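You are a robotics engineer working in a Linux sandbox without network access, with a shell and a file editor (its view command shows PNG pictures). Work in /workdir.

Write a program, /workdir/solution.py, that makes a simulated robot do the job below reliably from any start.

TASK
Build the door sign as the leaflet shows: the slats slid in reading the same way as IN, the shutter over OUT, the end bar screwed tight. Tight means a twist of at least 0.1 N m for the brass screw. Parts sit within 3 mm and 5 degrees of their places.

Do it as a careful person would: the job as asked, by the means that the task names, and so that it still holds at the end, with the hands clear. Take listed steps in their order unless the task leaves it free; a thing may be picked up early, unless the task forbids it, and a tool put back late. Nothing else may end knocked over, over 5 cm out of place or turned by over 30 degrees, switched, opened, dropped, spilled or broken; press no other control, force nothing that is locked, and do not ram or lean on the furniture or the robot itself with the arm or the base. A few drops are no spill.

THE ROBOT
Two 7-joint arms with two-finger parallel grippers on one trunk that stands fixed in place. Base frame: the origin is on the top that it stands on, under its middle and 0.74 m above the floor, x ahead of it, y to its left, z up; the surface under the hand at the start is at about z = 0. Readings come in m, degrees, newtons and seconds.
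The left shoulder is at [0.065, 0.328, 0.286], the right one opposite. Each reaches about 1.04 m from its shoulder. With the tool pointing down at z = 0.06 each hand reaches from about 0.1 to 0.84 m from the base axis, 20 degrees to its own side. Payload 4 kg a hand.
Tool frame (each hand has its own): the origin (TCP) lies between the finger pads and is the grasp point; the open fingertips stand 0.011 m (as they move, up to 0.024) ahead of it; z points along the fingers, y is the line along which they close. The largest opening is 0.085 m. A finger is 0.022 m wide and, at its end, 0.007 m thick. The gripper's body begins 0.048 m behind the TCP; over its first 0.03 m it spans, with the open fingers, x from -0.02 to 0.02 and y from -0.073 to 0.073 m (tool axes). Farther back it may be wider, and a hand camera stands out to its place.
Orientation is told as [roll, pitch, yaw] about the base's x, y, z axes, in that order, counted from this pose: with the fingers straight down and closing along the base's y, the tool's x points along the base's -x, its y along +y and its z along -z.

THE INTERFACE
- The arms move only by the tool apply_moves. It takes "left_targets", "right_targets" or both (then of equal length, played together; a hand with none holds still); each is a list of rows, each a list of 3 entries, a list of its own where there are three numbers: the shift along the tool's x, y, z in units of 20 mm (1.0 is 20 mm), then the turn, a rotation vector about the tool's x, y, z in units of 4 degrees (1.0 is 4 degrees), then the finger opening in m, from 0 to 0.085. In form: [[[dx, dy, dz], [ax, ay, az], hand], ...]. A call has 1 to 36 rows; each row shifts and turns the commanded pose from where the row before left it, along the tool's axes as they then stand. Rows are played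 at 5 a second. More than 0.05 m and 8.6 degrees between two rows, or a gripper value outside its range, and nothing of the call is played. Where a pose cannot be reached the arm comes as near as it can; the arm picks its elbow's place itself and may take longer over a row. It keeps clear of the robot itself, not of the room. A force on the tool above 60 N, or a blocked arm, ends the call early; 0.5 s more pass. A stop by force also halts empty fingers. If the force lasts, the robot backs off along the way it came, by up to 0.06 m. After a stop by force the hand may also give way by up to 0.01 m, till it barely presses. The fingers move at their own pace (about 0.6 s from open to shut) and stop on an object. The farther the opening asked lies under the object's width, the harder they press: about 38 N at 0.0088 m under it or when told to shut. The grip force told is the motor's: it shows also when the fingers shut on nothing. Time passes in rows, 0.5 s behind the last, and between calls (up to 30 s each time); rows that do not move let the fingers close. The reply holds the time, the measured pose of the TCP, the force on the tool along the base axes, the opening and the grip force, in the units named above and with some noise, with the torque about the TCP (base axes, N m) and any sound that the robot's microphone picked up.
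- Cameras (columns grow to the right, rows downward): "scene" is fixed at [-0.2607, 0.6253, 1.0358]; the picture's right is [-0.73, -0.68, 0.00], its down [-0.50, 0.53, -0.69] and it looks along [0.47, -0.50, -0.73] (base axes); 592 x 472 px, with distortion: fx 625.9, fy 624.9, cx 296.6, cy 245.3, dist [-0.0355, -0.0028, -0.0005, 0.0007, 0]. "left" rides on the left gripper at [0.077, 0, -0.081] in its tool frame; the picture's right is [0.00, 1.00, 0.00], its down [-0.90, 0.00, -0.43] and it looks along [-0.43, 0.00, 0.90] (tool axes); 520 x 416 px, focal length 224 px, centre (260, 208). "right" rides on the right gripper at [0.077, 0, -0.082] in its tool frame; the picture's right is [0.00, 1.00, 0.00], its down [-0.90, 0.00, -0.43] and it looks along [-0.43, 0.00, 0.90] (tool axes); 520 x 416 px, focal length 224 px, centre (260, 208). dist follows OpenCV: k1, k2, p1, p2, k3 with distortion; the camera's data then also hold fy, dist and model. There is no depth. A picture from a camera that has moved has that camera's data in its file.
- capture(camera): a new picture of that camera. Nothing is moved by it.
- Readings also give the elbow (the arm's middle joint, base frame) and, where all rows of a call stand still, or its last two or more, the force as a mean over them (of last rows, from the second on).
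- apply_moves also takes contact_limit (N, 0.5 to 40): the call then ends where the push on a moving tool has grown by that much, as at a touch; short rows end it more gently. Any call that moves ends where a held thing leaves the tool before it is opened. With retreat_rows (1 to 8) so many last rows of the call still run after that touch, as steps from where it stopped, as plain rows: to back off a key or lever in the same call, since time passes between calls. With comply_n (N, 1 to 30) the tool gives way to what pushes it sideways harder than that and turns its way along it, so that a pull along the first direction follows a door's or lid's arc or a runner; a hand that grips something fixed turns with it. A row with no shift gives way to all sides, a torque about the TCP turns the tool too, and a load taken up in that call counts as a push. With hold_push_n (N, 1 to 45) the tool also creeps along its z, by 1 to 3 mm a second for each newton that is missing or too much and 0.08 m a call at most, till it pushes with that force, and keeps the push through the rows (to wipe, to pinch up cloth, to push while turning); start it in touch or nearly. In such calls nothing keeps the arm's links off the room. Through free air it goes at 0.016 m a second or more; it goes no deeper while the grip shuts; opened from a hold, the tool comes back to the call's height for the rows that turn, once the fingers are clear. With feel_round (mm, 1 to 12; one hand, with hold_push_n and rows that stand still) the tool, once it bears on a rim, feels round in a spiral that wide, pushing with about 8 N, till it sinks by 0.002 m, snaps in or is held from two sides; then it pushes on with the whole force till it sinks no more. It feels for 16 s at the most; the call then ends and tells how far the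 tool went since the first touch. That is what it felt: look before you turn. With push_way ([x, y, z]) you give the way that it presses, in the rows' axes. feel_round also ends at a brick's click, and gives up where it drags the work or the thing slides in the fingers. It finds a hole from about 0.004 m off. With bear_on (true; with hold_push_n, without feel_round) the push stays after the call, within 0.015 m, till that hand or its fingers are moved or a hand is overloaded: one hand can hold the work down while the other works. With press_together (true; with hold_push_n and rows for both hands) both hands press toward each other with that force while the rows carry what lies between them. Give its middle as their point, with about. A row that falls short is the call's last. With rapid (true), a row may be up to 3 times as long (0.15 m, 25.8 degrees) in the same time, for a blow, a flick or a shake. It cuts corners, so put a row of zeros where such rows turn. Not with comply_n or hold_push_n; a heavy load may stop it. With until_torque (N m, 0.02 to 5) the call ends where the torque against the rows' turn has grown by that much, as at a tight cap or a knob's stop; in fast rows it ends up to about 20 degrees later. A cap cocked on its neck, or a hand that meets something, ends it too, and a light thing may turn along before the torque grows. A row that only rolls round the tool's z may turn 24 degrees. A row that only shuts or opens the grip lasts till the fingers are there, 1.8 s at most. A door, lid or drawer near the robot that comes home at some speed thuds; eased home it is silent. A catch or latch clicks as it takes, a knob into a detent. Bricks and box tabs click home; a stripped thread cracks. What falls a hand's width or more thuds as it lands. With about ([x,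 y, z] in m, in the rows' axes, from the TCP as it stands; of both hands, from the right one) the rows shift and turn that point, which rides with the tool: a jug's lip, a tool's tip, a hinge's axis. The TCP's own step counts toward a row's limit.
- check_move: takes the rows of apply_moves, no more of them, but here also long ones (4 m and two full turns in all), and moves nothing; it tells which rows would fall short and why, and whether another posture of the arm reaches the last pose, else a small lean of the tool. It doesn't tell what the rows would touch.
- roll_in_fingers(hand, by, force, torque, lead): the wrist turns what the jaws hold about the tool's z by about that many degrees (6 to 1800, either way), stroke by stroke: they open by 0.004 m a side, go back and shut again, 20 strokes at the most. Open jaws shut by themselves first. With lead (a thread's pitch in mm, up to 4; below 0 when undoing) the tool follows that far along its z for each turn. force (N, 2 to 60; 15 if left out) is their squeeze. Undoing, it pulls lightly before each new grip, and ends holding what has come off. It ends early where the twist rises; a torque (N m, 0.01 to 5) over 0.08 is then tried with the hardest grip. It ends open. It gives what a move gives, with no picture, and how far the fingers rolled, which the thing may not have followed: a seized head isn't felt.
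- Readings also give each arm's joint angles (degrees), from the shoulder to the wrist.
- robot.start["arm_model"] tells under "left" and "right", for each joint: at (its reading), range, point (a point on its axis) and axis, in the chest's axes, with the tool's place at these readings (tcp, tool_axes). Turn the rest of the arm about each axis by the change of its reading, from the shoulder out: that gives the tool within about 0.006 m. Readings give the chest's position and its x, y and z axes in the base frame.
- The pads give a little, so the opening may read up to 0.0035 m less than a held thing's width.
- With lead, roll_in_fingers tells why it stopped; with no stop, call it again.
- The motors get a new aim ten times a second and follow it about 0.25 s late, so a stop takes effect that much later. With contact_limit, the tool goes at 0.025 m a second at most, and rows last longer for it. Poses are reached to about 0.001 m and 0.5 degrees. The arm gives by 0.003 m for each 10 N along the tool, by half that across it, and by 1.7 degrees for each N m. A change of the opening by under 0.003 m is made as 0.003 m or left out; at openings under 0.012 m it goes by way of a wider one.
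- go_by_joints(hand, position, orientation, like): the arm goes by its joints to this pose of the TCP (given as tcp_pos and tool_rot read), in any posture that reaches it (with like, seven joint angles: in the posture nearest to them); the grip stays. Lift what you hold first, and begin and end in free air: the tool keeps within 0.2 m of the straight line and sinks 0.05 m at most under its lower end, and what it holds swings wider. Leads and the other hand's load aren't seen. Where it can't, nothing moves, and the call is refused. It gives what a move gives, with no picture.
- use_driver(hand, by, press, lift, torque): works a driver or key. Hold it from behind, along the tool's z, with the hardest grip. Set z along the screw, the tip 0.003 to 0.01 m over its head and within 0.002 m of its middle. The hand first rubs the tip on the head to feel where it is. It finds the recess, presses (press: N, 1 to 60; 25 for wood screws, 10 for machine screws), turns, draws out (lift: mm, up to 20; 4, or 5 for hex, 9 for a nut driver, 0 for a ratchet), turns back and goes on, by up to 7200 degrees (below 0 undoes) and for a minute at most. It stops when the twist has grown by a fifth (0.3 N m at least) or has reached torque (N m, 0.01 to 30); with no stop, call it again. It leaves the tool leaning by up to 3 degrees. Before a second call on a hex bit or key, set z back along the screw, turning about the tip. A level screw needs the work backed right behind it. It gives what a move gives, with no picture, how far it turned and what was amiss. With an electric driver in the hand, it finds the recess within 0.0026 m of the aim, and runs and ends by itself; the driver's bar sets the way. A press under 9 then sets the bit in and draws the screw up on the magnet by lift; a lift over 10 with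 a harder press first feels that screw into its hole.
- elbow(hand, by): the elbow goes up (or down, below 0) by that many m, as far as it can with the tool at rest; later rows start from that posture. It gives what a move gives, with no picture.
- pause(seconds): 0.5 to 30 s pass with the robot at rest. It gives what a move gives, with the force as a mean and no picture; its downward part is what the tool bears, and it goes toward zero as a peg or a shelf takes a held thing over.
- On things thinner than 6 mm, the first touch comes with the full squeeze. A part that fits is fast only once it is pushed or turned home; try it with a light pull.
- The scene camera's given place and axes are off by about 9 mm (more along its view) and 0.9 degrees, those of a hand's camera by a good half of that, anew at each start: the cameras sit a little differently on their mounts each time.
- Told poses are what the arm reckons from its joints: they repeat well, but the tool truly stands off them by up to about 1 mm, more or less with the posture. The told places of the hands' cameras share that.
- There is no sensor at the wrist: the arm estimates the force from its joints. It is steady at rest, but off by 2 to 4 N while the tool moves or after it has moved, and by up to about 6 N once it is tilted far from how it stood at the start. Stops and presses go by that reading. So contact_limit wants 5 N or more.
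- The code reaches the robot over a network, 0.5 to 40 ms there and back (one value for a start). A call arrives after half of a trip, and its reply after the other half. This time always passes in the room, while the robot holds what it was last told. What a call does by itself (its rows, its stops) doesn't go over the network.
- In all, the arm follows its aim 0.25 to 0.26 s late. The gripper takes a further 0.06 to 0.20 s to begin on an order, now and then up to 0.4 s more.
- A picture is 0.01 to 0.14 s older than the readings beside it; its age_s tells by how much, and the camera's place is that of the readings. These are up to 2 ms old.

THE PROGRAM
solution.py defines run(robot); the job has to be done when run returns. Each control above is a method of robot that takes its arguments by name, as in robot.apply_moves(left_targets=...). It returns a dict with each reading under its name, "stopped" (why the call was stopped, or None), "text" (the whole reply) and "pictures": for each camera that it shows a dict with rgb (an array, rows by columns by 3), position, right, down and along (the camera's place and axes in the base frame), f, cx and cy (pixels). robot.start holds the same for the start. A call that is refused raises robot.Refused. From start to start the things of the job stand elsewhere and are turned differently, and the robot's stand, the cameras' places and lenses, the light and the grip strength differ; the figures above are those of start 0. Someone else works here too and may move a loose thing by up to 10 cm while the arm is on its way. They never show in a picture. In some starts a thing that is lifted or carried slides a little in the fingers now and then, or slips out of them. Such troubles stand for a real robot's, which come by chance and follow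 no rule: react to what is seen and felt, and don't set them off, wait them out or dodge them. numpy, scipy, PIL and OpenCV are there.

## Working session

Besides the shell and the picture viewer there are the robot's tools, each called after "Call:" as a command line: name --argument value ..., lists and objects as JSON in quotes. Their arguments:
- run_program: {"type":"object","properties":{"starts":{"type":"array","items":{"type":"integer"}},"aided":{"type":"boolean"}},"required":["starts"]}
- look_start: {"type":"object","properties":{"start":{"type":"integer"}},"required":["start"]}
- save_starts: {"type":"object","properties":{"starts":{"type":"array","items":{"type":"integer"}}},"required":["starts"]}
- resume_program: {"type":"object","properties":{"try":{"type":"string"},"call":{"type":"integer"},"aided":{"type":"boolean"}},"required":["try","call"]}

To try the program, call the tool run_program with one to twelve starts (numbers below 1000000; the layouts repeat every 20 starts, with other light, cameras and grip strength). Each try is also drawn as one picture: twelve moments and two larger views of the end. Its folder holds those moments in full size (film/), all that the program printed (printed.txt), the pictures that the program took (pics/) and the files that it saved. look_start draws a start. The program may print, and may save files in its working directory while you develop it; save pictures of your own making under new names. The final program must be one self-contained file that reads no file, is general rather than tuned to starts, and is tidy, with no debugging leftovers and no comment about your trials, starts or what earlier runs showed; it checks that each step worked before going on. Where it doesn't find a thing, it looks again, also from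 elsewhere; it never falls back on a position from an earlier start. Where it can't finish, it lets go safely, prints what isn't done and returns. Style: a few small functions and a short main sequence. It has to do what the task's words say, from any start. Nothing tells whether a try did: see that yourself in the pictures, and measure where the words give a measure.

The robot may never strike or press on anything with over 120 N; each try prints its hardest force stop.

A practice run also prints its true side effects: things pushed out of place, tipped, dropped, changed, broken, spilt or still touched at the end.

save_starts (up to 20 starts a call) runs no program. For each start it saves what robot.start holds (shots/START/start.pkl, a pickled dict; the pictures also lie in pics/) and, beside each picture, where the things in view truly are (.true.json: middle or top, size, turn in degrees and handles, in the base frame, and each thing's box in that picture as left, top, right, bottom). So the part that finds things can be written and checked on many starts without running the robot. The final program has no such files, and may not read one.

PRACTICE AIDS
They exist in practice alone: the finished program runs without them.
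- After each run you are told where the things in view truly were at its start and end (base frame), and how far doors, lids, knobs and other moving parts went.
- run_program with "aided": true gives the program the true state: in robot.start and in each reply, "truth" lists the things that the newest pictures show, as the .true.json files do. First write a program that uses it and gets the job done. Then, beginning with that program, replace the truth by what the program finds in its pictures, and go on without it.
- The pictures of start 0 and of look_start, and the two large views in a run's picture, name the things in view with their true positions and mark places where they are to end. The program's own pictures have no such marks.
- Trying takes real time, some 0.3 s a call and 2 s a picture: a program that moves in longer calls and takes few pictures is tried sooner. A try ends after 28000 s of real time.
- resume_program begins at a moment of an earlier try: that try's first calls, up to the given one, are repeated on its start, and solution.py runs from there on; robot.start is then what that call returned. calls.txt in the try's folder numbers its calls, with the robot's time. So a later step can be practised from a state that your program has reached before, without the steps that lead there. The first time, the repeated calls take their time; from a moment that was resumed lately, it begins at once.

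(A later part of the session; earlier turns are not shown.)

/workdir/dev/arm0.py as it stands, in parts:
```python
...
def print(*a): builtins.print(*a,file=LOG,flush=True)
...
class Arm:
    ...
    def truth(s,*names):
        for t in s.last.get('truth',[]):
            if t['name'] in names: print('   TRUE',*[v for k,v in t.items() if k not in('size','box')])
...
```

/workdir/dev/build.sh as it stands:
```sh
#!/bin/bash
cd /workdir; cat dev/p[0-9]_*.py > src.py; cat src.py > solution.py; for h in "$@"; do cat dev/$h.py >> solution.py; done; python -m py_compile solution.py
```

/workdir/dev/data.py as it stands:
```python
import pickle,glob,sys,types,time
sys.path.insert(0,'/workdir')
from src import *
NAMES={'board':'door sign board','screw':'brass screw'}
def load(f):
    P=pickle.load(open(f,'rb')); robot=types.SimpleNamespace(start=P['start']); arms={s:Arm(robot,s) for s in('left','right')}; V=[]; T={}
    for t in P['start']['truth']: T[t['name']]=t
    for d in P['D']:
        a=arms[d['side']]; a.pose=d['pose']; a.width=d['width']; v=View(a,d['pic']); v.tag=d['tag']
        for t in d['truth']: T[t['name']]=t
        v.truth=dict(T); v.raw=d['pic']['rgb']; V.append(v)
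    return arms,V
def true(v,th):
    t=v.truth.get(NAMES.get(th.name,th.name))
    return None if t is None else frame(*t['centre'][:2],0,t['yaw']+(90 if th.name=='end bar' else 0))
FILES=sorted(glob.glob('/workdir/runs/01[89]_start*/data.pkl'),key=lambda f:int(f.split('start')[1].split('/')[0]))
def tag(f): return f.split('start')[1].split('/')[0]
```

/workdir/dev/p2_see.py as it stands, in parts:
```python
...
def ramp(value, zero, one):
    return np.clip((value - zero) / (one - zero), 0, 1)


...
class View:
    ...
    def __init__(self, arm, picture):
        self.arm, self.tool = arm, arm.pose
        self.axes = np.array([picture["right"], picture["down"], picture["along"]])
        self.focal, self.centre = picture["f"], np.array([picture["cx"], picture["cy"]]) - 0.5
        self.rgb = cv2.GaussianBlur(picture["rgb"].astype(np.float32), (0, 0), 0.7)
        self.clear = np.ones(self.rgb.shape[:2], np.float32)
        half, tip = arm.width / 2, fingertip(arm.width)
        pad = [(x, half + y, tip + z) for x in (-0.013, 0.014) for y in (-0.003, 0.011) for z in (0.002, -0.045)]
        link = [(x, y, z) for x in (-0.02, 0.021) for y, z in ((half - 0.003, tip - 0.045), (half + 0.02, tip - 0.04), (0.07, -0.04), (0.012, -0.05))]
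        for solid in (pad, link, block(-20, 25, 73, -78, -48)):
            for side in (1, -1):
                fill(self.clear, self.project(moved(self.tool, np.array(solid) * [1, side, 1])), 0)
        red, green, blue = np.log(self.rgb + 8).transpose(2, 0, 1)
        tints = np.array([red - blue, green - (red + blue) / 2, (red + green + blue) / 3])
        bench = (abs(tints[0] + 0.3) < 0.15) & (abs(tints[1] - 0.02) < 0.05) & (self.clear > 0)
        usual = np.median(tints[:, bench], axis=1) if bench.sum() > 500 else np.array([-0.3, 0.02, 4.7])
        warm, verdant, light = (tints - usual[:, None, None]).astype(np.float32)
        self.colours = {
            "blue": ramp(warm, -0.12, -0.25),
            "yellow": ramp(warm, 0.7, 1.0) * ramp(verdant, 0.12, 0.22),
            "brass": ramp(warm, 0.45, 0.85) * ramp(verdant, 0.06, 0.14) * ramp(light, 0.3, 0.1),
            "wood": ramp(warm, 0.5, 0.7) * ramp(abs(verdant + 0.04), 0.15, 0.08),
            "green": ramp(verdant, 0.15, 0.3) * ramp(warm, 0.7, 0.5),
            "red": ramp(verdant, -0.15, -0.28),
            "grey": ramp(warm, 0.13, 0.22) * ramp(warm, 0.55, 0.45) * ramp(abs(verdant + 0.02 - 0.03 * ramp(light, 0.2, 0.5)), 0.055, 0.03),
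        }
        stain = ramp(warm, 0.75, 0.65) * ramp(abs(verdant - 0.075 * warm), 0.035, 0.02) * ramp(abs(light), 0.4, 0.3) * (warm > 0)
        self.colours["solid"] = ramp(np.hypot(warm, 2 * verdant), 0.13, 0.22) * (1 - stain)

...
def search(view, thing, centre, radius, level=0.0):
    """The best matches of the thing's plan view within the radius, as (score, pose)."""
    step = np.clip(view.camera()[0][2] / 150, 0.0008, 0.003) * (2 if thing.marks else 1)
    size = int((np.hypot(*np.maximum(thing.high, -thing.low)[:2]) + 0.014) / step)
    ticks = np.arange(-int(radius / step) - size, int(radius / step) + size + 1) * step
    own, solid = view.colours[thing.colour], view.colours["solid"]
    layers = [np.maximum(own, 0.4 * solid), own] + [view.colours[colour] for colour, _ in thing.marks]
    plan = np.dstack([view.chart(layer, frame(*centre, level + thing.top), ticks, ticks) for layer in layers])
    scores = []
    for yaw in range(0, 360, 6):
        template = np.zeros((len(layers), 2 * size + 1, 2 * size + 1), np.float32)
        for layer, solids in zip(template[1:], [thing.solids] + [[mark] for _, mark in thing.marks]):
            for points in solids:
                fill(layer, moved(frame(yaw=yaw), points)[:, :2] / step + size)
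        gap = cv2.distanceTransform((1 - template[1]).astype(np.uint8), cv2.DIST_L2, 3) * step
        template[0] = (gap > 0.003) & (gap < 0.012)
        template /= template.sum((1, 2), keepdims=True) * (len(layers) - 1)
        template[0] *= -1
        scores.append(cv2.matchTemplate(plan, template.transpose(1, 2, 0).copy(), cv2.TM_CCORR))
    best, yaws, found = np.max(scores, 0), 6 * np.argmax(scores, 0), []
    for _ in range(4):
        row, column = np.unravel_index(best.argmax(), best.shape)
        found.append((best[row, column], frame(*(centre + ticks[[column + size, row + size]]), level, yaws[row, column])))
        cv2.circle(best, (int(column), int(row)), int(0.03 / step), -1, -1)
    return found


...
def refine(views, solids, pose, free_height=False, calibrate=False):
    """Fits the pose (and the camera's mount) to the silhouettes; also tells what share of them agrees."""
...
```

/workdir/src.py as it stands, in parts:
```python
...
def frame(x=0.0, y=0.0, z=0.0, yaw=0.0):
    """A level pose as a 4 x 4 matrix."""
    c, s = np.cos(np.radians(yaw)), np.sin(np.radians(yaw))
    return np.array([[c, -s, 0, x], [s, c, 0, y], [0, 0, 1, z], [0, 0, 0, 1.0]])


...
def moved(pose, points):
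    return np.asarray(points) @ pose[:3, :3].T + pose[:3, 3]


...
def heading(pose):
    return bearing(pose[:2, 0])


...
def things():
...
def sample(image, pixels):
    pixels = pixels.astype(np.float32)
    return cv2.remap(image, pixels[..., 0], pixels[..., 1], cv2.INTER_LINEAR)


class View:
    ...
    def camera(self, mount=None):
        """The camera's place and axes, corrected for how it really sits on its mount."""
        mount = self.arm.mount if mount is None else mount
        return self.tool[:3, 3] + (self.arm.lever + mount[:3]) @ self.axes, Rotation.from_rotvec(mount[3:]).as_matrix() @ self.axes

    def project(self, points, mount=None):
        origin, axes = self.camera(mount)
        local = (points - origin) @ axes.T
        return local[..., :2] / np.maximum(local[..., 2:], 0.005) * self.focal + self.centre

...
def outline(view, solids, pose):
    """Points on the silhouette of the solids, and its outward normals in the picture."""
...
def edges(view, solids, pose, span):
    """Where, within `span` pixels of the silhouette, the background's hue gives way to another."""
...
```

View /workdir/pics/mask.png

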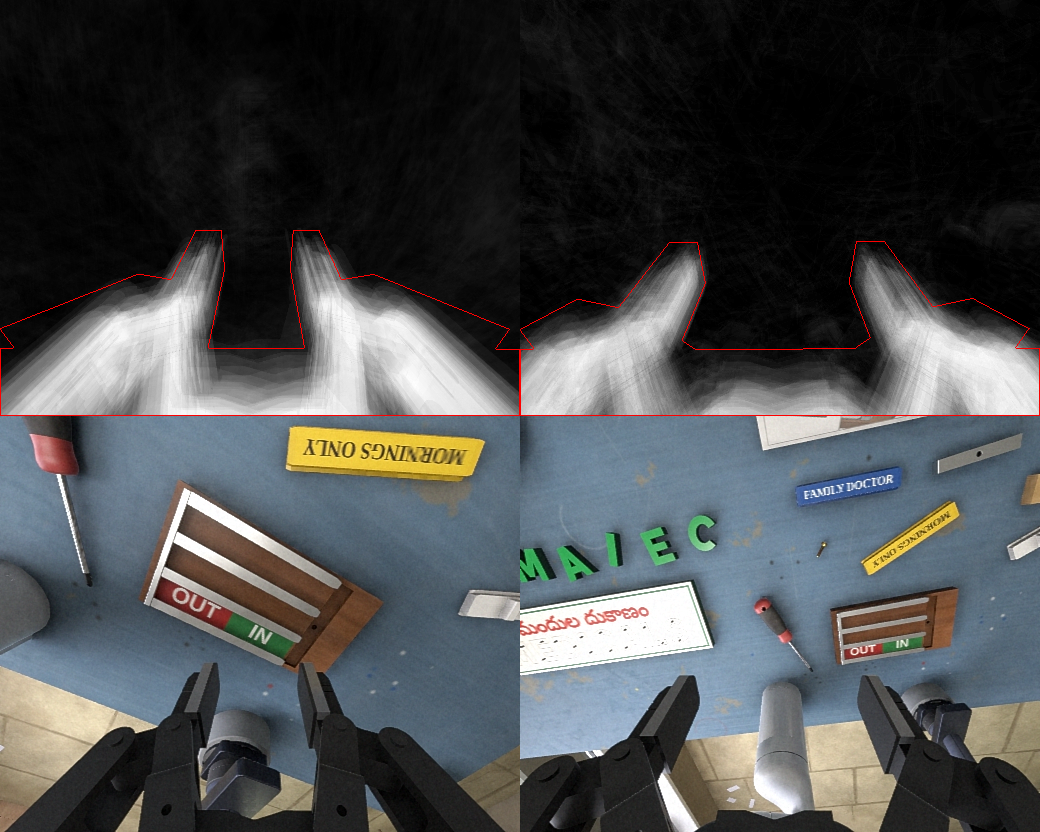

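```bash
cd /workdir; cat > dev/t_screw.py <<'E'
import sys; sys.path.insert(0,'/workdir/dev')
from data import *
rows=[]
th=things()[5]
for f in FILES:
    arms,V=load(f); S=[v for v in V if v.tag=='survey']; T=true(S[-1],th); c=[]
    for v in S:
        u=v.project(T[:3,3]); 
        if 20<u[0]<500 and 20<u[1]<396 and v.clear[int(u[1]),int(u[0])]: c.append((np.linalg.norm(v.camera()[0]-T[:3,3]),v,u.astype(int)))
    c.sort(key=lambda x:x[0]); col=[]
    for d,v,u in (c+c+c)[:2]:
        sl=np.s_[u[1]-16:u[1]+16,u[0]-16:u[0]+16]
        for im in (v.raw[sl][...,::-1],np.dstack([v.colours['grey'][sl],v.colours['solid'][sl],v.colours['brass'][sl]])*255):
            col.append(cv2.resize(im.astype('u1'),None,fx=3,fy=3,interpolation=cv2.INTER_NEAREST))
    if not col: col=[np.zeros((96,96,3),'u1')]*4
    cl=[v for v in V if v.tag=='brass screw']
    for v in cl[:2]:
        u=v.project(true(v,th)[:3,3]).astype(int); u=np.clip(u,48,360); sl=np.s_[u[1]-48:u[1]+48,u[0]-48:u[0]+48]
        col+= [v.raw[sl][...,::-1].copy(),(np.dstack([v.colours['grey'][sl],v.colours['solid'][sl],v.colours['brass'][sl]])*255).astype('u1')]
    while len(col)<8: col.append(np.zeros((96,96,3),'u1'))
    print(tag(f),[round(x[0],2) for x in c]); rows.append(np.vstack(col))
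cv2.imwrite('pics/screws.png',np.hstack(rows))
E
python dev/t_screw.py
```

```text
0 [np.float64(0.42), np.float64(0.43), np.float64(0.44), np.float64(0.52), np.float64(0.57), np.float64(0.58)]
1 [np.float64(0.51), np.float64(0.55)]
2 [np.float64(0.6), np.float64(0.64), np.float64(0.68), np.float64(0.69), np.float64(0.71)]
3 [np.float64(0.45), np.float64(0.45), np.float64(0.46), np.float64(0.59), np.float64(0.63)]
4 [np.float64(0.42), np.float64(0.45), np.float64(0.47)]
5 [np.float64(0.52), np.float64(0.52), np.float64(0.57), np.float64(0.57), np.float64(0.59)]
7 [np.float64(0.51), np.float64(0.51), np.float64(0.52), np.float64(0.54), np.float64(0.56)]
8 [np.float64(0.42), np.float64(0.43), np.float64(0.44), np.float64(0.52), np.float64(0.56)]
9 [np.float64(0.43), np.float64(0.46), np.float64(0.47), np.float64(0.51), np.float64(0.55), np.float64(0.55)]
11 [np.float64(0.42), np.float64(0.43), np.float64(0.43), np.float64(0.68)]
13 [np.float64(0.41), np.float64(0.42), np.float64(0.42), np.float64(0.58), np.float64(0.63)]
15 [np.float64(0.46), np.float64(0.46), np.float64(0.47), np.float64(0.57), np.float64(0.58), np.float64(0.6)]
16 [np.float64(0.45), np.float64(0.46), np.float64(0.47), np.float64(0.66), np.float64(0.67), np.float64(0.69)]
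17 [np.float64(0.46), np.float64(0.5), np.float64(0.5), np.float64(0.69), np.float64(0.71), np.float64(0.73)]
18 [np.float64(0.42), np.float64(0.44), np.float64(0.45), np.float64(0.71)]
```

View /workdir/pics/screws.png

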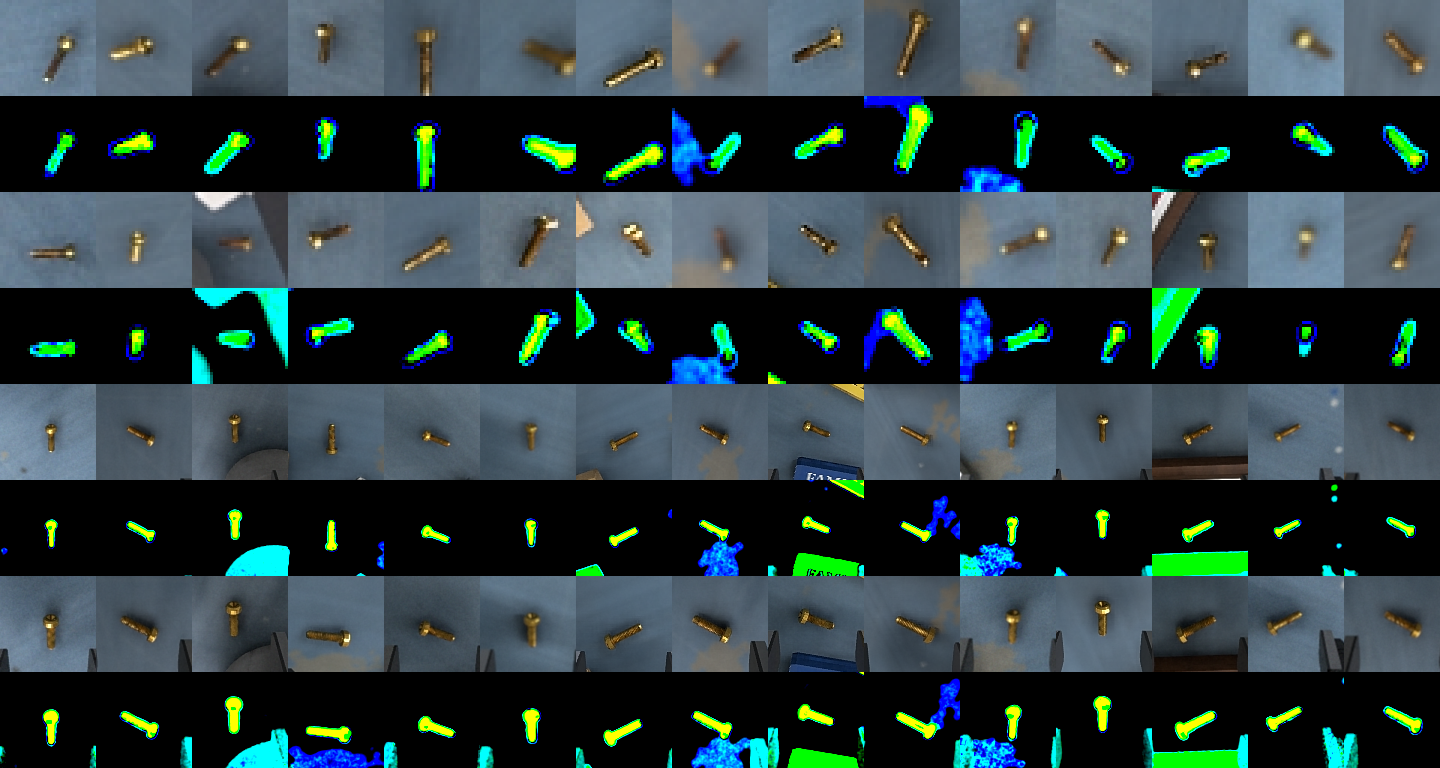

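```bash
cd /workdir; python - <<'E'
s=open('dev/p2_see.py').read()
s=s.replace('''"brass": ramp(warm, 0.45, 0.85) * ramp(verdant, 0.06, 0.14) * ramp(light, 0.3, 0.1),''','''"brass": ramp(warm, 0.25, 0.5) * ramp(verdant, -0.12, -0.04) * np.maximum(ramp(warm / 2 - light, 0.25, 0.45), ramp(warm, 0.7, 0.9)),''')
s=s.replace('''* ramp(abs(verdant + 0.02 - 0.03 * ramp(light, 0.2, 0.5)), 0.055, 0.03),''','''* ramp(abs(verdant + 0.01), 0.08, 0.05) * ramp(light, -0.45, -0.25),''')
s=s.replace("np.maximum(own, 0.4 * solid)","np.maximum(own, 0.7 * solid)").replace("(0.07, -0.04), (0.012","(0.078, -0.044), (0.012")
open('dev/p2_see.py','w').write(s)
E
dev/build.sh
cat > dev/t_search.py <<'E'
import sys; sys.path.insert(0,'/workdir/dev')
from data import *
from multiprocessing import Pool
cv2.setNumThreads(1)
def one(f):
    arms,V=load(f); S=[v for v in V if v.tag=='survey']; t0=time.time(); out=[]
    for th in things():
        T=true(S[-1],th); c=[]
        for v in S:
            o,ax=v.camera(); ctr=(o+ax[2]*o[2]/-ax[2,2])[:2]
            for sc,p in search(v,th,ctr,.36): c.append((sc,np.linalg.norm(p[:2,3]-T[:2,3]),p,v))
        c.sort(key=lambda x:-x[0])
        ok=[x for x in c if x[1]<.02][:1]; bad=[x for x in c if x[1]>.05][:1]
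        def d(x):
            p,sh=refine([x[3]],th.solids,x[2]); 
            near=min(S[-1].truth.values(),key=lambda t:np.linalg.norm(np.array(t['centre'][:2])-p[:2,3]))
            return '%.2f,%.2f'%(x[0],sh)+('' if x[1]<.02 else ' %s%d'%(near['name'][:7],1000*np.linalg.norm(np.array(near['centre'][:2])-p[:2,3])))
        out.append('%s %s/%s'%(th.name[:2],*[d(l[0]) if l else 'none' for l in (ok,bad)]))
    return tag(f)+' '+' | '.join(out)
with Pool(2) as p:
    for l in p.imap(one,FILES): print(l,flush=True)
E
timeout 550 python dev/t_search.py
```

```text
0 bo 0.78,0.99/0.37,0.34 door si70 | na 0.68,0.85/0.39,0.54 name sl54 | ho 0.84,0.96/0.49,0.52 hours s42 | sh 0.96,0.89/0.83,0.66 name sl111 | en 0.96,0.93/0.72,0.59 name sl95 | sc 0.56,0.50/0.66,0.00 end bar62
1 bo 0.83,1.00/0.31,0.20 letter 75 | na 0.69,0.94/0.43,0.47 name sl70 | ho 0.89,0.81/0.51,0.51 hours s56 | sh 0.77,0.74/0.64,0.55 screw h136 | en 0.93,0.90/0.56,0.25 name sl172 | sc 0.60,0.40/0.67,0.00 brass s293
2 bo 0.86,0.74/0.31,0.10 letter 29 | na 0.73,0.92/0.43,0.56 name sl56 | ho 0.85,0.84/0.47,0.48 hours s63 | sh 0.91,0.80/0.69,0.00 screw h120 | en 0.93,0.95/0.58,0.83 end bar92 | sc 0.86,0.40/0.70,0.15 screw h339
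3 bo 0.79,0.99/0.40,0.11 door si42 | na 0.64,0.69/0.39,0.47 name sl51 | ho 0.87,0.85/0.49,0.53 hours s45 | sh 0.94,0.83/0.74,0.23 end bar208 | en 0.93,0.94/0.59,0.63 shutter87 | sc 0.55,0.50/0.64,0.50 hours s76
4 bo 0.81,0.95/0.31,0.29 letter 96 | na 0.68,0.82/0.41,0.50 name sl72 | ho 0.84,0.84/0.49,0.50 hours s54 | sh 0.96,0.80/0.68,0.48 end bar121 | en 0.92,1.00/0.63,0.52 screw h114 | sc 0.71,0.90/0.64,0.50 hours s80
5 bo 0.77,0.96/0.36,0.28 door si54 | na 0.54,0.62/0.33,0.43 name sl61 | ho 0.85,0.85/0.48,0.53 hours s44 | sh 0.83,0.79/0.66,0.65 letter 141 | en 0.94,0.98/0.63,0.55 letter 143 | sc 0.58,0.30/0.79,0.70 end bar359
7 bo 0.79,0.99/0.40,0.55 door si70 | na 0.65,0.67/0.39,0.40 hours s54 | ho 0.82,0.82/0.47,0.49 hours s47 | sh 0.96,0.67/0.63,0.44 end bar149 | en 0.83,1.00/0.59,0.54 shutter20 | sc 0.65,0.55/0.79,0.60 shutter221
8 bo 0.80,0.69/0.34,0.15 door si45 | na 0.68,0.81/0.43,0.42 name sl66 | ho 0.84,0.62/0.49,0.43 hours s57 | sh 0.97,0.87/0.69,0.52 brass s44 | en 0.97,0.96/0.59,0.65 screw h173 | sc 0.69,0.70/0.64,0.60 hours s81
9 bo 0.86,0.91/0.28,0.29 shutter231 | na 0.67,0.69/0.38,0.44 name sl40 | ho 0.78,0.79/0.45,0.57 brass s54 | sh 0.94,0.82/0.71,0.13 cross s223 | en 0.95,0.91/0.60,0.55 leaflet98 | sc 0.64,0.50/0.84,0.65 shutter211
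11 bo 0.83,1.00/0.38,0.34 door si73 | na 0.70,0.77/0.42,0.52 name sl62 | ho 0.86,0.79/0.50,0.51 hours s49 | sh 0.98,0.78/0.69,0.34 name sl139 | en 0.96,1.00/0.66,0.42 insulat150 | sc 0.85,0.80/0.67,0.00 screw h24
13 bo 0.83,1.00/none | na 0.67,0.79/0.40,0.45 name sl69 | ho 0.86,0.77/0.50,0.69 hours s54 | sh 0.98,0.90/0.69,0.33 end bar52 | en 0.85,0.98/0.64,0.57 brass s128 | sc 0.55,0.55/0.64,0.15 hours s10
15 bo 0.81,0.86/0.31,0.22 hours s49 | na 0.66,0.78/0.37,0.50 name sl56 | ho 0.83,0.79/0.48,0.56 hours s49 | sh 0.95,0.76/0.78,0.41 insulat156 | en 0.91,0.91/0.61,0.25 insulat151 | sc 0.72,0.15/0.65,0.25 screw h41
16 bo 0.77,0.70/0.33,0.10 letter 39 | na 0.53,0.56/0.31,0.46 name sl60 | ho 0.87,0.86/0.50,0.55 hours s52 | sh 0.95,0.84/0.64,0.35 shutter232 | en 0.94,0.99/0.61,0.76 letter 156 | sc 0.78,0.40/0.64,0.50 hours s80
17 bo 0.77,0.86/0.42,0.46 hours s66 | na 0.60,0.78/0.34,0.60 name sl54 | ho 0.79,0.85/0.43,0.44 name sl77 | sh 0.92,0.95/0.65,0.68 end bar14 | en 0.95,1.00/0.57,0.71 end bar89 | sc 0.46,0.45/0.67,0.00 hours s41
18 bo 0.80,0.87/0.42,0.37 door si90 | na 0.67,0.82/0.37,0.46 name sl70 | ho 0.92,0.90/0.52,0.58 hours s52 | sh 0.91,0.81/0.71,0.46 name sl158 | en 0.96,0.89/0.66,0.35 name sl149 | sc 0.67,0.60/0.71,0.10 hours s14
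```

```bash
cd /workdir; cat > dev/t_cal.py <<'E'
import sys; sys.path.insert(0,'/workdir/dev')
from data import *
from multiprocessing import Pool
cv2.setNumThreads(1)
np.set_printoptions(suppress=True,precision=1,linewidth=200)
def err(p,T,sym=180):
    d=np.linalg.inv(T)@p; return '%+.1f,%+.1f,%+.1f'%(d[0,3]*1e3,d[1,3]*1e3,(heading(d)+sym/2)%sym-sym/2)
def one(f):
    arms,V=load(f); TH=things(); B=TH[0]; out=[]
    for s,a in arms.items():
        W=[v for v in V if v.arm is a and v.tag in('survey','door sign board')]
        if len(W)<5: continue
        T=true(W[-1],B); p0=T@frame(.006,-.005,0,3); t0=time.time()
        p,sh=refine(W,B.solids,p0,calibrate=True)
        o='%s %s n%d sh%.2f B %s m %s %s'%(tag(f),s[0],len(W),sh,err(p,T),a.mount[:3]*1e3,np.degrees(a.mount[3:]))
        for th in TH[1:]:
            for v in V:
                if v.arm is a and v.tag==NAMES.get(th.name,th.name) and v.tool[2,3]<.07:
                    T=true(v,th); sc,p=search(v,th,v.tool[:2,3],.12)[0]; p,sh=refine([v],th.solids,p)
                    if th.name=='screw': p=p@frame(.0085)
                    o+=' |%s %.2f %.2f %s'%(th.name[:2],sc,sh,err(p,T,360 if th.name=='screw' else 180))
        out.append(o)
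    return '\n'.join(out)
with Pool(2) as p:
    for l in p.imap(one,FILES): print(l,flush=True)
E
timeout 550 python dev/t_cal.py
```

```text
0 l n7 sh0.93 B -0.4,-0.7,+0.5 m [ 0.1 -4.  -0.7] [-0.1  0.3  0.5] |na 0.61 0.78 +1.4,-1.3,+0.4 |ho 0.59 0.98 -0.5,+0.8,+0.1 |sh 0.90 0.88 -0.1,+1.0,+0.2 |en 0.95 0.87 -1.8,+1.4,-0.0 |sc 0.85 0.97 -1.9,+1.1,-0.0
0 r n7 sh0.90 B -0.0,-0.1,-0.2 m [-1.5 -2.3 -5. ] [-0.9  0.  -0.2]
1 r n7 sh0.86 B -0.4,+0.3,+0.9 m [ 3.1 -0.8  1.4] [ 0.1 -0.4  0.8] |na 0.67 0.83 +1.9,-0.4,+0.6 |ho 0.71 0.89 +1.3,-0.1,-0.1 |sh 0.70 0.44 -9.3,-0.0,+0.2 |en 0.90 0.89 +0.6,+0.0,+0.9 |sc 0.95 0.97 -0.6,-2.3,+64.2
2 l n7 sh0.83 B +0.4,-0.2,-0.3 m [4.6 3.7 0.5] [ 0.1 -0.1 -0. ] |na 0.59 0.80 +1.7,-0.1,-0.1 |ho 0.83 0.96 +1.2,+0.4,+0.2 |sh 0.89 0.87 +0.9,-0.2,-0.4 |en 0.91 0.91 +1.8,+0.0,-0.1 |sc 0.96 0.86 -2.5,-0.1,+1.0
2 r n7 sh0.90 B +2.1,-0.7,-0.4 m [ 1.6 -2.1 -5.3] [-0.1 -0.4 -0. ]
3 l n7 sh0.86 B -0.3,-0.8,+0.5 m [ 4.3 -5.   5.5] [-0.   0.1  0.2] |na 0.61 0.81 +1.5,+0.6,+0.1 |ho 0.75 0.87 +0.1,-0.6,+0.2 |sh 0.79 0.75 -0.3,-0.3,-0.1 |en 0.86 0.86 -4.0,-1.0,+0.2 |sc 0.90 0.98 +0.3,+12.7,+82.6
3 r n7 sh0.84 B +0.3,+0.2,+0.3 m [3.2 4.2 2.7] [-0.1 -0.5 -0. ]
4 l n7 sh0.89 B -0.0,-0.3,+0.1 m [-4.3 -5.1 -4.3] [-0.2 -0.2  0.2] |na 0.60 0.88 +1.8,+0.5,+0.2 |ho 0.74 0.90 +0.6,-0.1,+0.2 |sh 0.91 0.84 -1.8,+0.4,+0.1 |en 0.88 0.86 +2.6,+0.2,+0.3 |sc 0.93 0.97 -2.5,-1.8,+63.7
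4 r n7 sh0.91 B +0.2,-0.5,-0.2 m [ 2.3 -0.7 -5.1] [-0.4 -0.4  0. ]
5 l n7 sh0.83 B +0.6,+0.2,+0.0 m [-1.2 -4.8 -2.7] [0.3 0.3 0.5] |na 0.57 0.91 +1.3,-0.3,+0.6 |sh 0.87 0.63 -2.2,-0.3,+0.2 |sc 0.91 0.97 -2.5,-0.2,+2.0
5 r n7 sh0.94 B +0.3,+0.2,-0.5 m [ 3.4 -1.3  3.4] [-0.1  0.1  0.1] |ho 0.87 0.94 -0.7,+1.0,-0.2 |en 0.95 0.90 -2.2,-0.9,+0.3
7 l n7 sh0.93 B -0.0,-0.5,-0.2 m [ 0.7 -4.4 -0.3] [-0.5  0.1  0.8] |na 0.63 0.92 +0.9,-0.2,-0.1 |ho 0.78 0.95 +0.2,-0.2,+0.3 |en 0.88 0.90 +2.8,+0.6,+0.0 |sc 0.94 1.00 -0.2,+2.0,-62.8
7 r n7 sh0.82 B +0.1,-0.0,-0.5 m [ 2.3 -0.1  4.5] [-0.1  0.6 -0.2] |sh 0.92 0.88 +0.6,-1.3,+0.3
8 l n7 sh0.86 B -0.1,+0.1,+0.4 m [6.2 1.2 7.7] [-0.4 -0.1 -0.3] |na 0.62 0.45 -1.6,-2.1,+1.8 |ho 0.81 0.91 +1.1,-0.1,-0.2 |sh 0.88 0.97 -0.8,-0.4,+0.3 |en 0.94 0.89 -2.4,+0.0,-0.2 |sc 0.88 0.98 -0.7,-2.4,+64.0
8 r n7 sh0.81 B -0.3,-0.2,+0.4 m [ 2.7 -0.9 -4.3] [ 0.   0.4 -0.4]
9 l n7 sh0.93 B +0.4,+0.5,+0.5 m [-0.5  5.  -4.6] [-0.3 -0.1  0.1] |na 0.50 0.57 +10.1,-1.8,+0.1 |ho 0.73 0.95 +0.7,+0.2,+0.3 |sh 0.87 0.97 -0.2,+0.1,+0.3 |en 0.92 0.90 +1.6,+0.3,+0.3 |sc 0.94 0.97 -1.0,-1.9,+63.7
9 r n7 sh0.87 B +0.5,-0.1,+0.2 m [ 1.3  5.2 -3.8] [-0.3  0.  -0. ]
11 l n7 sh0.93 B +0.2,+1.2,+0.6 m [-1.1 -5.5  6.1] [0.6 0.  0.1] |na 0.60 0.81 +0.8,+0.4,+0.1 |ho 0.80 0.96 +0.9,+1.0,+0.8 |sh 0.90 0.86 +1.9,+0.8,+0.5 |en 0.91 0.87 +1.4,+1.1,+0.4
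11 r n7 sh0.87 B -0.1,+0.2,+0.3 m [-1.9  2.   5.9] [-0.7 -0.4 -0.3] |sc 0.96 1.00 -1.6,-2.8,+63.3
13 l n7 sh0.86 B -0.3,-0.3,-0.2 m [-4.4 -0.7 -4. ] [-0.3 -0.5  0.5] |na 0.49 0.67 -1.7,-0.9,+0.1 |ho 0.78 0.93 +1.2,-0.1,-0.2 |sh 0.88 0.88 -1.0,-0.7,+0.0 |en 0.83 0.85 -3.2,-1.0,-0.3 |sc 0.87 0.94 -2.8,-0.5,-1.4
13 r n7 sh0.92 B -0.8,+0.4,-0.4 m [-4.1  3.6 -0.4] [-0.4  0.3  0.4]
15 l n7 sh0.87 B +0.4,+0.2,-0.0 m [ 1.3  4.3 -4.3] [ 0.2 -0.2 -0. ] |na 0.64 0.81 +1.8,+0.8,-0.5 |ho 0.77 0.96 +0.7,+0.5,-0.4 |sh 0.89 0.88 +0.3,-0.2,-0.3 |en 0.92 0.91 +2.2,+0.5,+0.4 |sc 0.91 0.94 -2.4,-0.1,+0.6
15 r n7 sh0.88 B +0.5,+0.9,+0.0 m [-4.   1.5 -1.8] [-0.6 -0.2 -0.4]
16 l n7 sh0.84 B -1.2,-0.6,+0.1 m [1.7 2.3 9.3] [-0.4 -0.5  0.4] |na 0.10 0.05 +93.9,-9.3,-16.8 |ho 0.66 0.87 +0.4,-0.3,+0.6 |sh 0.88 0.86 +0.3,-0.6,+0.3 |en 0.91 0.89 -2.8,-0.2,-0.3 |sc 0.95 1.00 -1.1,+2.2,-63.1
16 r n7 sh0.86 B -0.5,+0.2,-0.6 m [-2.7 -3.2 -3.5] [-0.3  0.   0.3]
17 l n7 sh0.81 B +1.3,-0.2,+0.5 m [  9.8   3.1 -12.9] [0.1 0.4 0.1] |na 0.60 0.78 +1.1,-0.7,+0.2 |ho 0.80 0.91 +0.3,-0.4,+0.1 |en 0.93 0.90 -3.8,-0.4,-0.3 |sc 0.96 1.00 -1.0,+1.8,-64.2
17 r n7 sh0.87 B +1.2,+0.0,-0.2 m [-1.1 -2.2  8.8] [ 0.3  0.1 -0.4] |sh 0.93 0.82 +0.3,-0.1,-0.5
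18 l n7 sh0.79 B -0.3,+0.5,-0.7 m [-5.   2.9  0.5] [ 0.2  0.1 -0.3] |na 0.63 0.85 +2.6,-0.2,-0.5 |ho 0.68 0.86 +0.9,-0.2,-0.0 |sh 0.91 0.85 -0.4,+0.5,+0.0 |en 0.95 0.88 +1.5,+0.4,-0.9 |sc 0.97 0.95 -0.9,-3.2,+63.0
18 r n7 sh0.88 B -0.3,-0.7,-0.5 m [-2.9  2.3  1.5] [-0.5  0.1  0.1]
```

```bash
cd /workdir; cat >> dev/data.py <<'E'
def draw(v,solids,pose,k=2,span=3):
    im=cv2.resize(v.raw[...,::-1],None,fx=k,fy=k,interpolation=cv2.INTER_CUBIC)
    pts,nr=outline(v,solids,pose)
    for u in v.project(moved(pose,pts)): cv2.circle(im,tuple(int(x) for x in np.round((u+.5)*k-.5)),0,(0,0,255),-1)
    pts,nr,seen,_=edges(v,solids,pose,span); u=v.project(moved(pose,pts)); u=u+nr*(seen-(u*nr).sum(1))[:,None]
    for x in u: cv2.circle(im,tuple(int(y) for y in np.round((x+.5)*k-.5)),0,(0,255,0),-1)
    return im
E
cat > dev/t_draw.py <<'E'
import sys; sys.path.insert(0,'/workdir/dev')
from data import *
f=[f for f in FILES if tag(f)==sys.argv[1]][0]
arms,V=load(f); TH=things(); B=TH[0]; a=arms['left']
W=[v for v in V if v.arm is a and v.tag in('survey','door sign board')]
p,sh=refine(W,B.solids,true(W[-1],B),calibrate=True)
ims=[draw(v,B.solids,p) for v in W[3:]]
cv2.imwrite('pics/d1.png',np.vstack([np.hstack(ims[:2]),np.hstack(ims[2:4])]))
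ims=[]
for th in TH[1:5]:
    for v in V:
        if v.arm is a and v.tag==NAMES.get(th.name,th.name):
            p,sh=refine([v],th.solids,true(v,th)); ims.append(draw(v,th.solids,p)[:,370:670])
cv2.imwrite('pics/d2.png',np.hstack(ims))
E
python dev/t_draw.py 17
```

```text
(no output)
```

View /workdir/pics/d1.png

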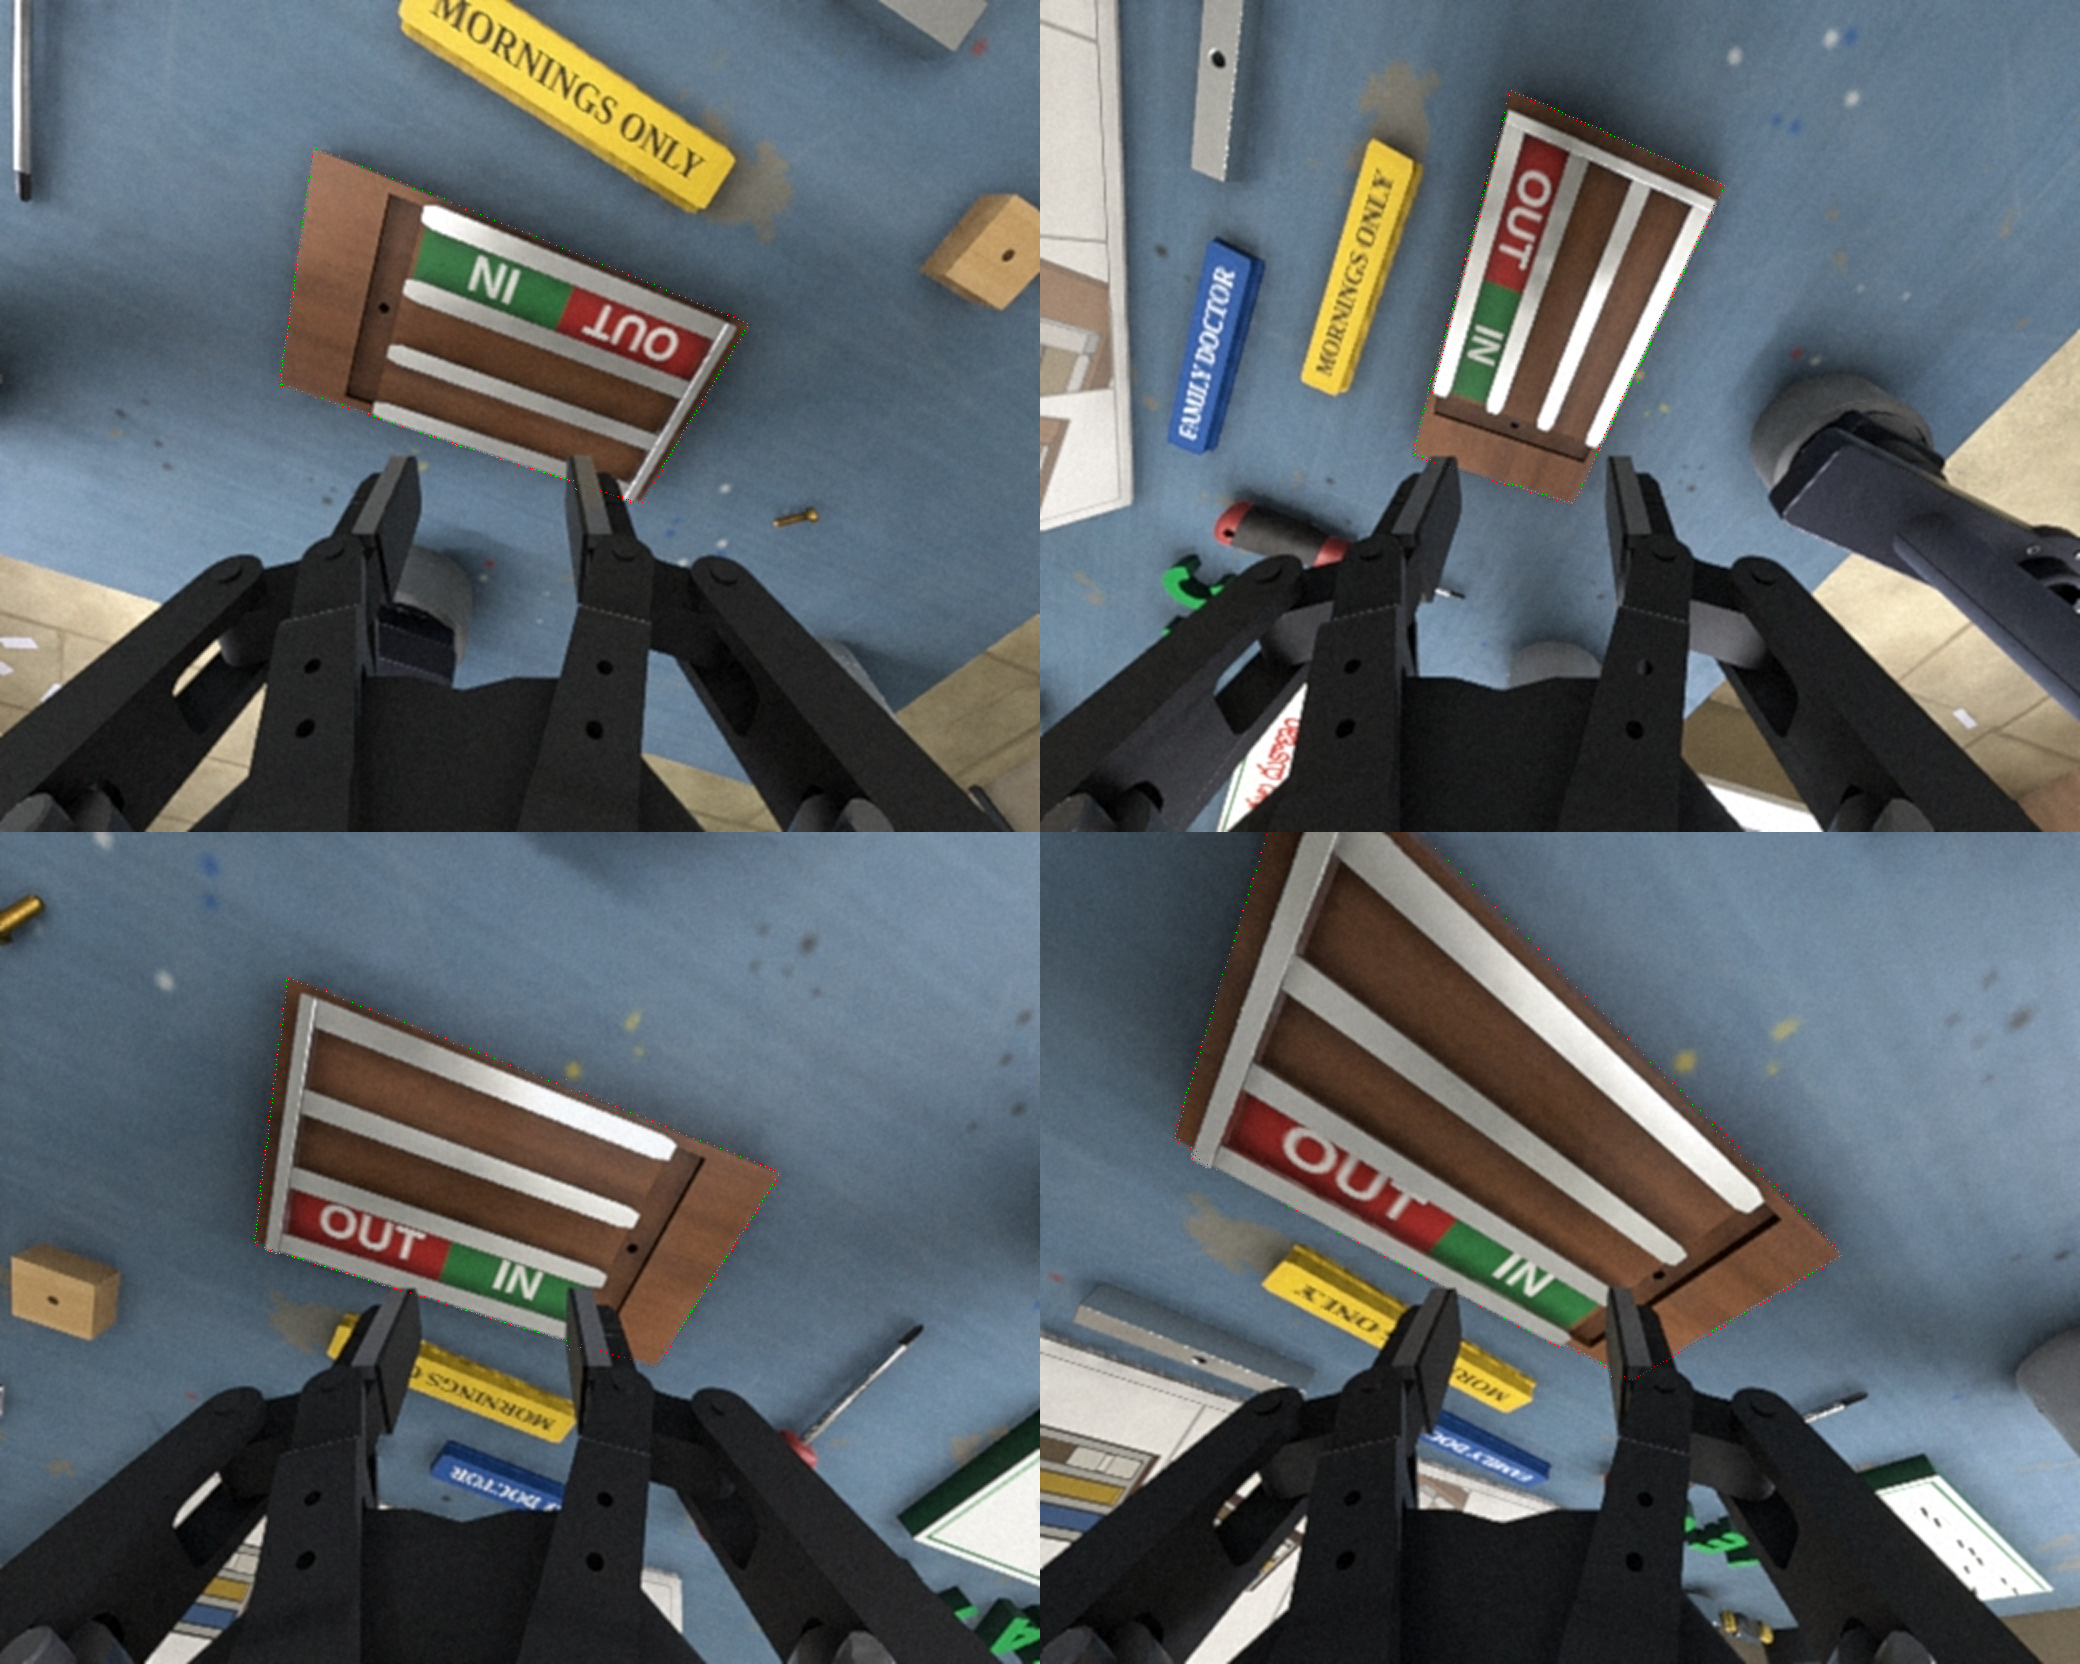

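View /workdir/pics/d2.png

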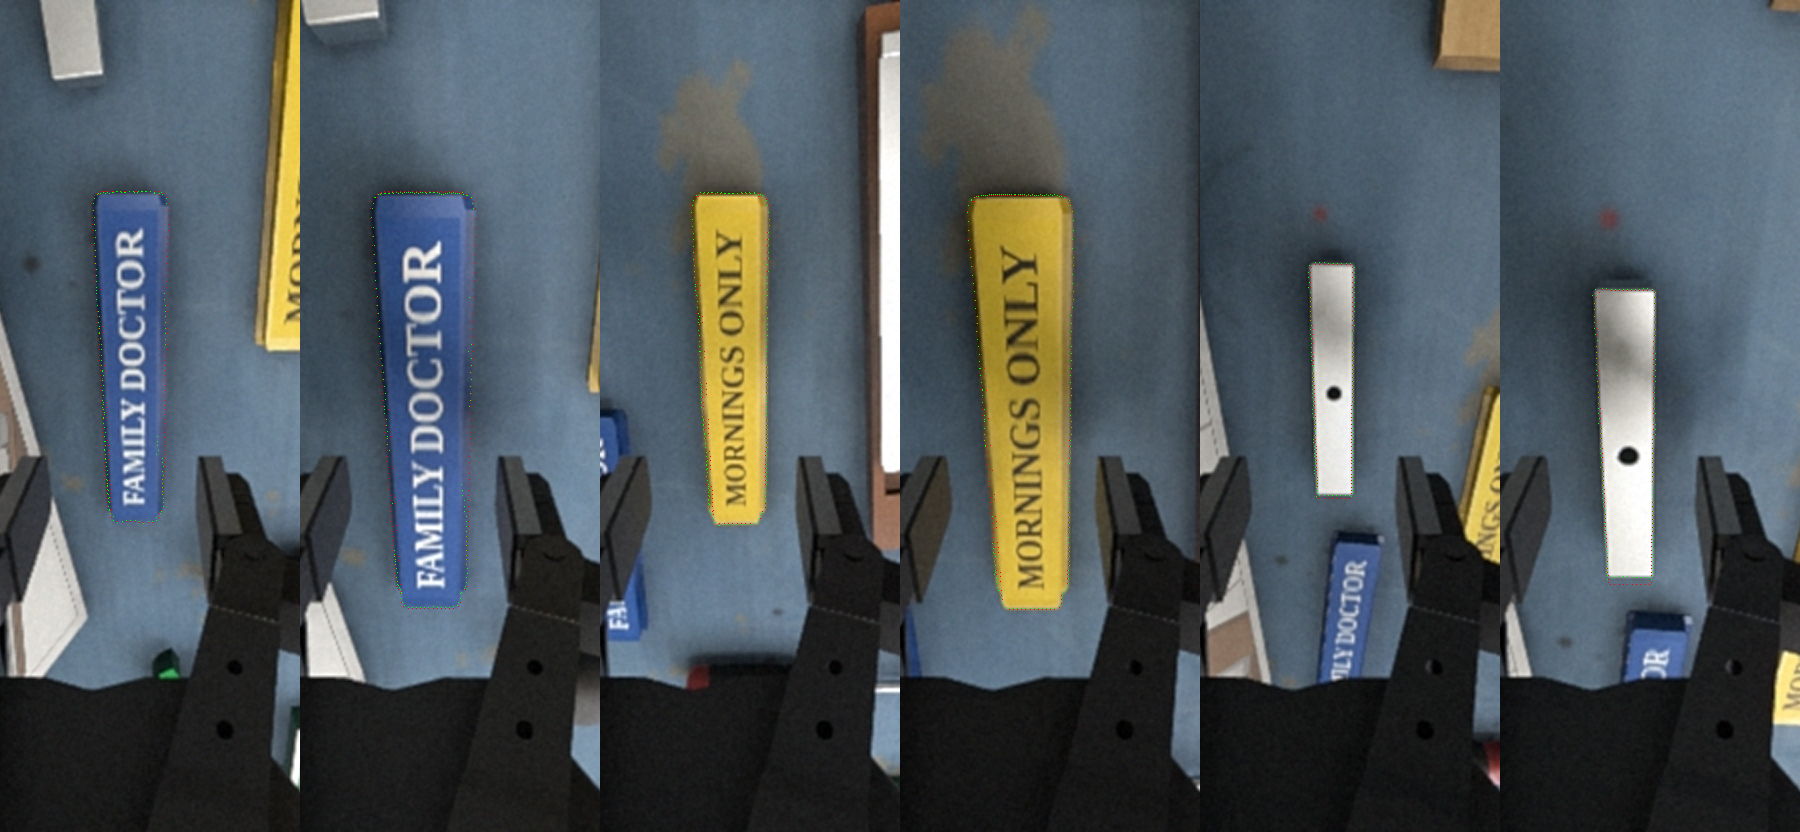

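```bash
cd /workdir; cat > dev/t_fing.py <<'E'
import sys; sys.path.insert(0,'/workdir/dev')
from data import *
from multiprocessing import Pool
cv2.setNumThreads(1)
np.set_printoptions(suppress=True,precision=1,linewidth=200)
def one(f):
    arms,V=load(f); TH=things(); B=TH[0]; out=[]
    for s,a in arms.items():
        W=[v for v in V if v.arm is a and v.tag in('survey','door sign board')]
        if len(W)<5: continue
        p,sh=refine(W,B.solids,true(W[-1],B),calibrate=True)
        U=[v for v in V if v.arm is a and v.tag!='survey']
        # warp onto the plane of the pads' far faces (tool x=-0.011 .. tip), y-z grid
        ys=np.arange(-.04,.04,.0002); zs=np.arange(.03,.005,-.0002)
        g=np.stack([np.full((len(zs),len(ys)),.011),*np.meshgrid(ys,zs)],-1)
        im=np.median([sample(v.raw.astype('f4'),v.project(moved(v.tool,g))) for v in U],0)
        im=np.clip(im*1.5,0,255).astype('u1')[...,::-1].copy()
        for y in(-.0225,.0225): im[::3,int(round((y+.04)/.0002))]=(0,0,255)
        im[int(round((.03-.0219)/.0002)),::3]=(0,0,255); cv2.putText(im,tag(f)+s[0]+' %.1f'%(U[0].width*1e3),(150,20),0,.5,(0,0,0),1)
        out.append(im)
    return out
with Pool(2) as p: ims=sum(p.map(one,FILES),[])
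while len(ims)%4: ims.append(ims[0]*0)
cv2.imwrite('pics/d1.png',np.vstack([np.hstack(ims[i:i+4]) for i in range(0,len(ims),4)]))
E
python dev/t_fing.py
```

```text
multiprocessing.pool.RemoteTraceback: 
"""
Traceback (most recent call last):
  File "/workdir/dev/t_fing.py", line 19, in one
    im[int(round((.03-.0219)/.0002)),::3]=(0,0,255); cv2.putText(im,tag(f)+s[0]+' %.1f'%(U[0].width*1e3),(150,20),0,.5,(0,0,0),1)
                                                                                         ^^^^^^^^^^
AttributeError: 'View' object has no attribute 'width'
"""

The above exception was the direct cause of the following exception:

Traceback (most recent call last):
  File "/workdir/dev/t_fing.py", line 22, in <module>
    with Pool(2) as p: ims=sum(p.map(one,FILES),[])
                               ~~~~~^^^^^^^^^^^
AttributeError: 'View' object has no attribute 'width'
```

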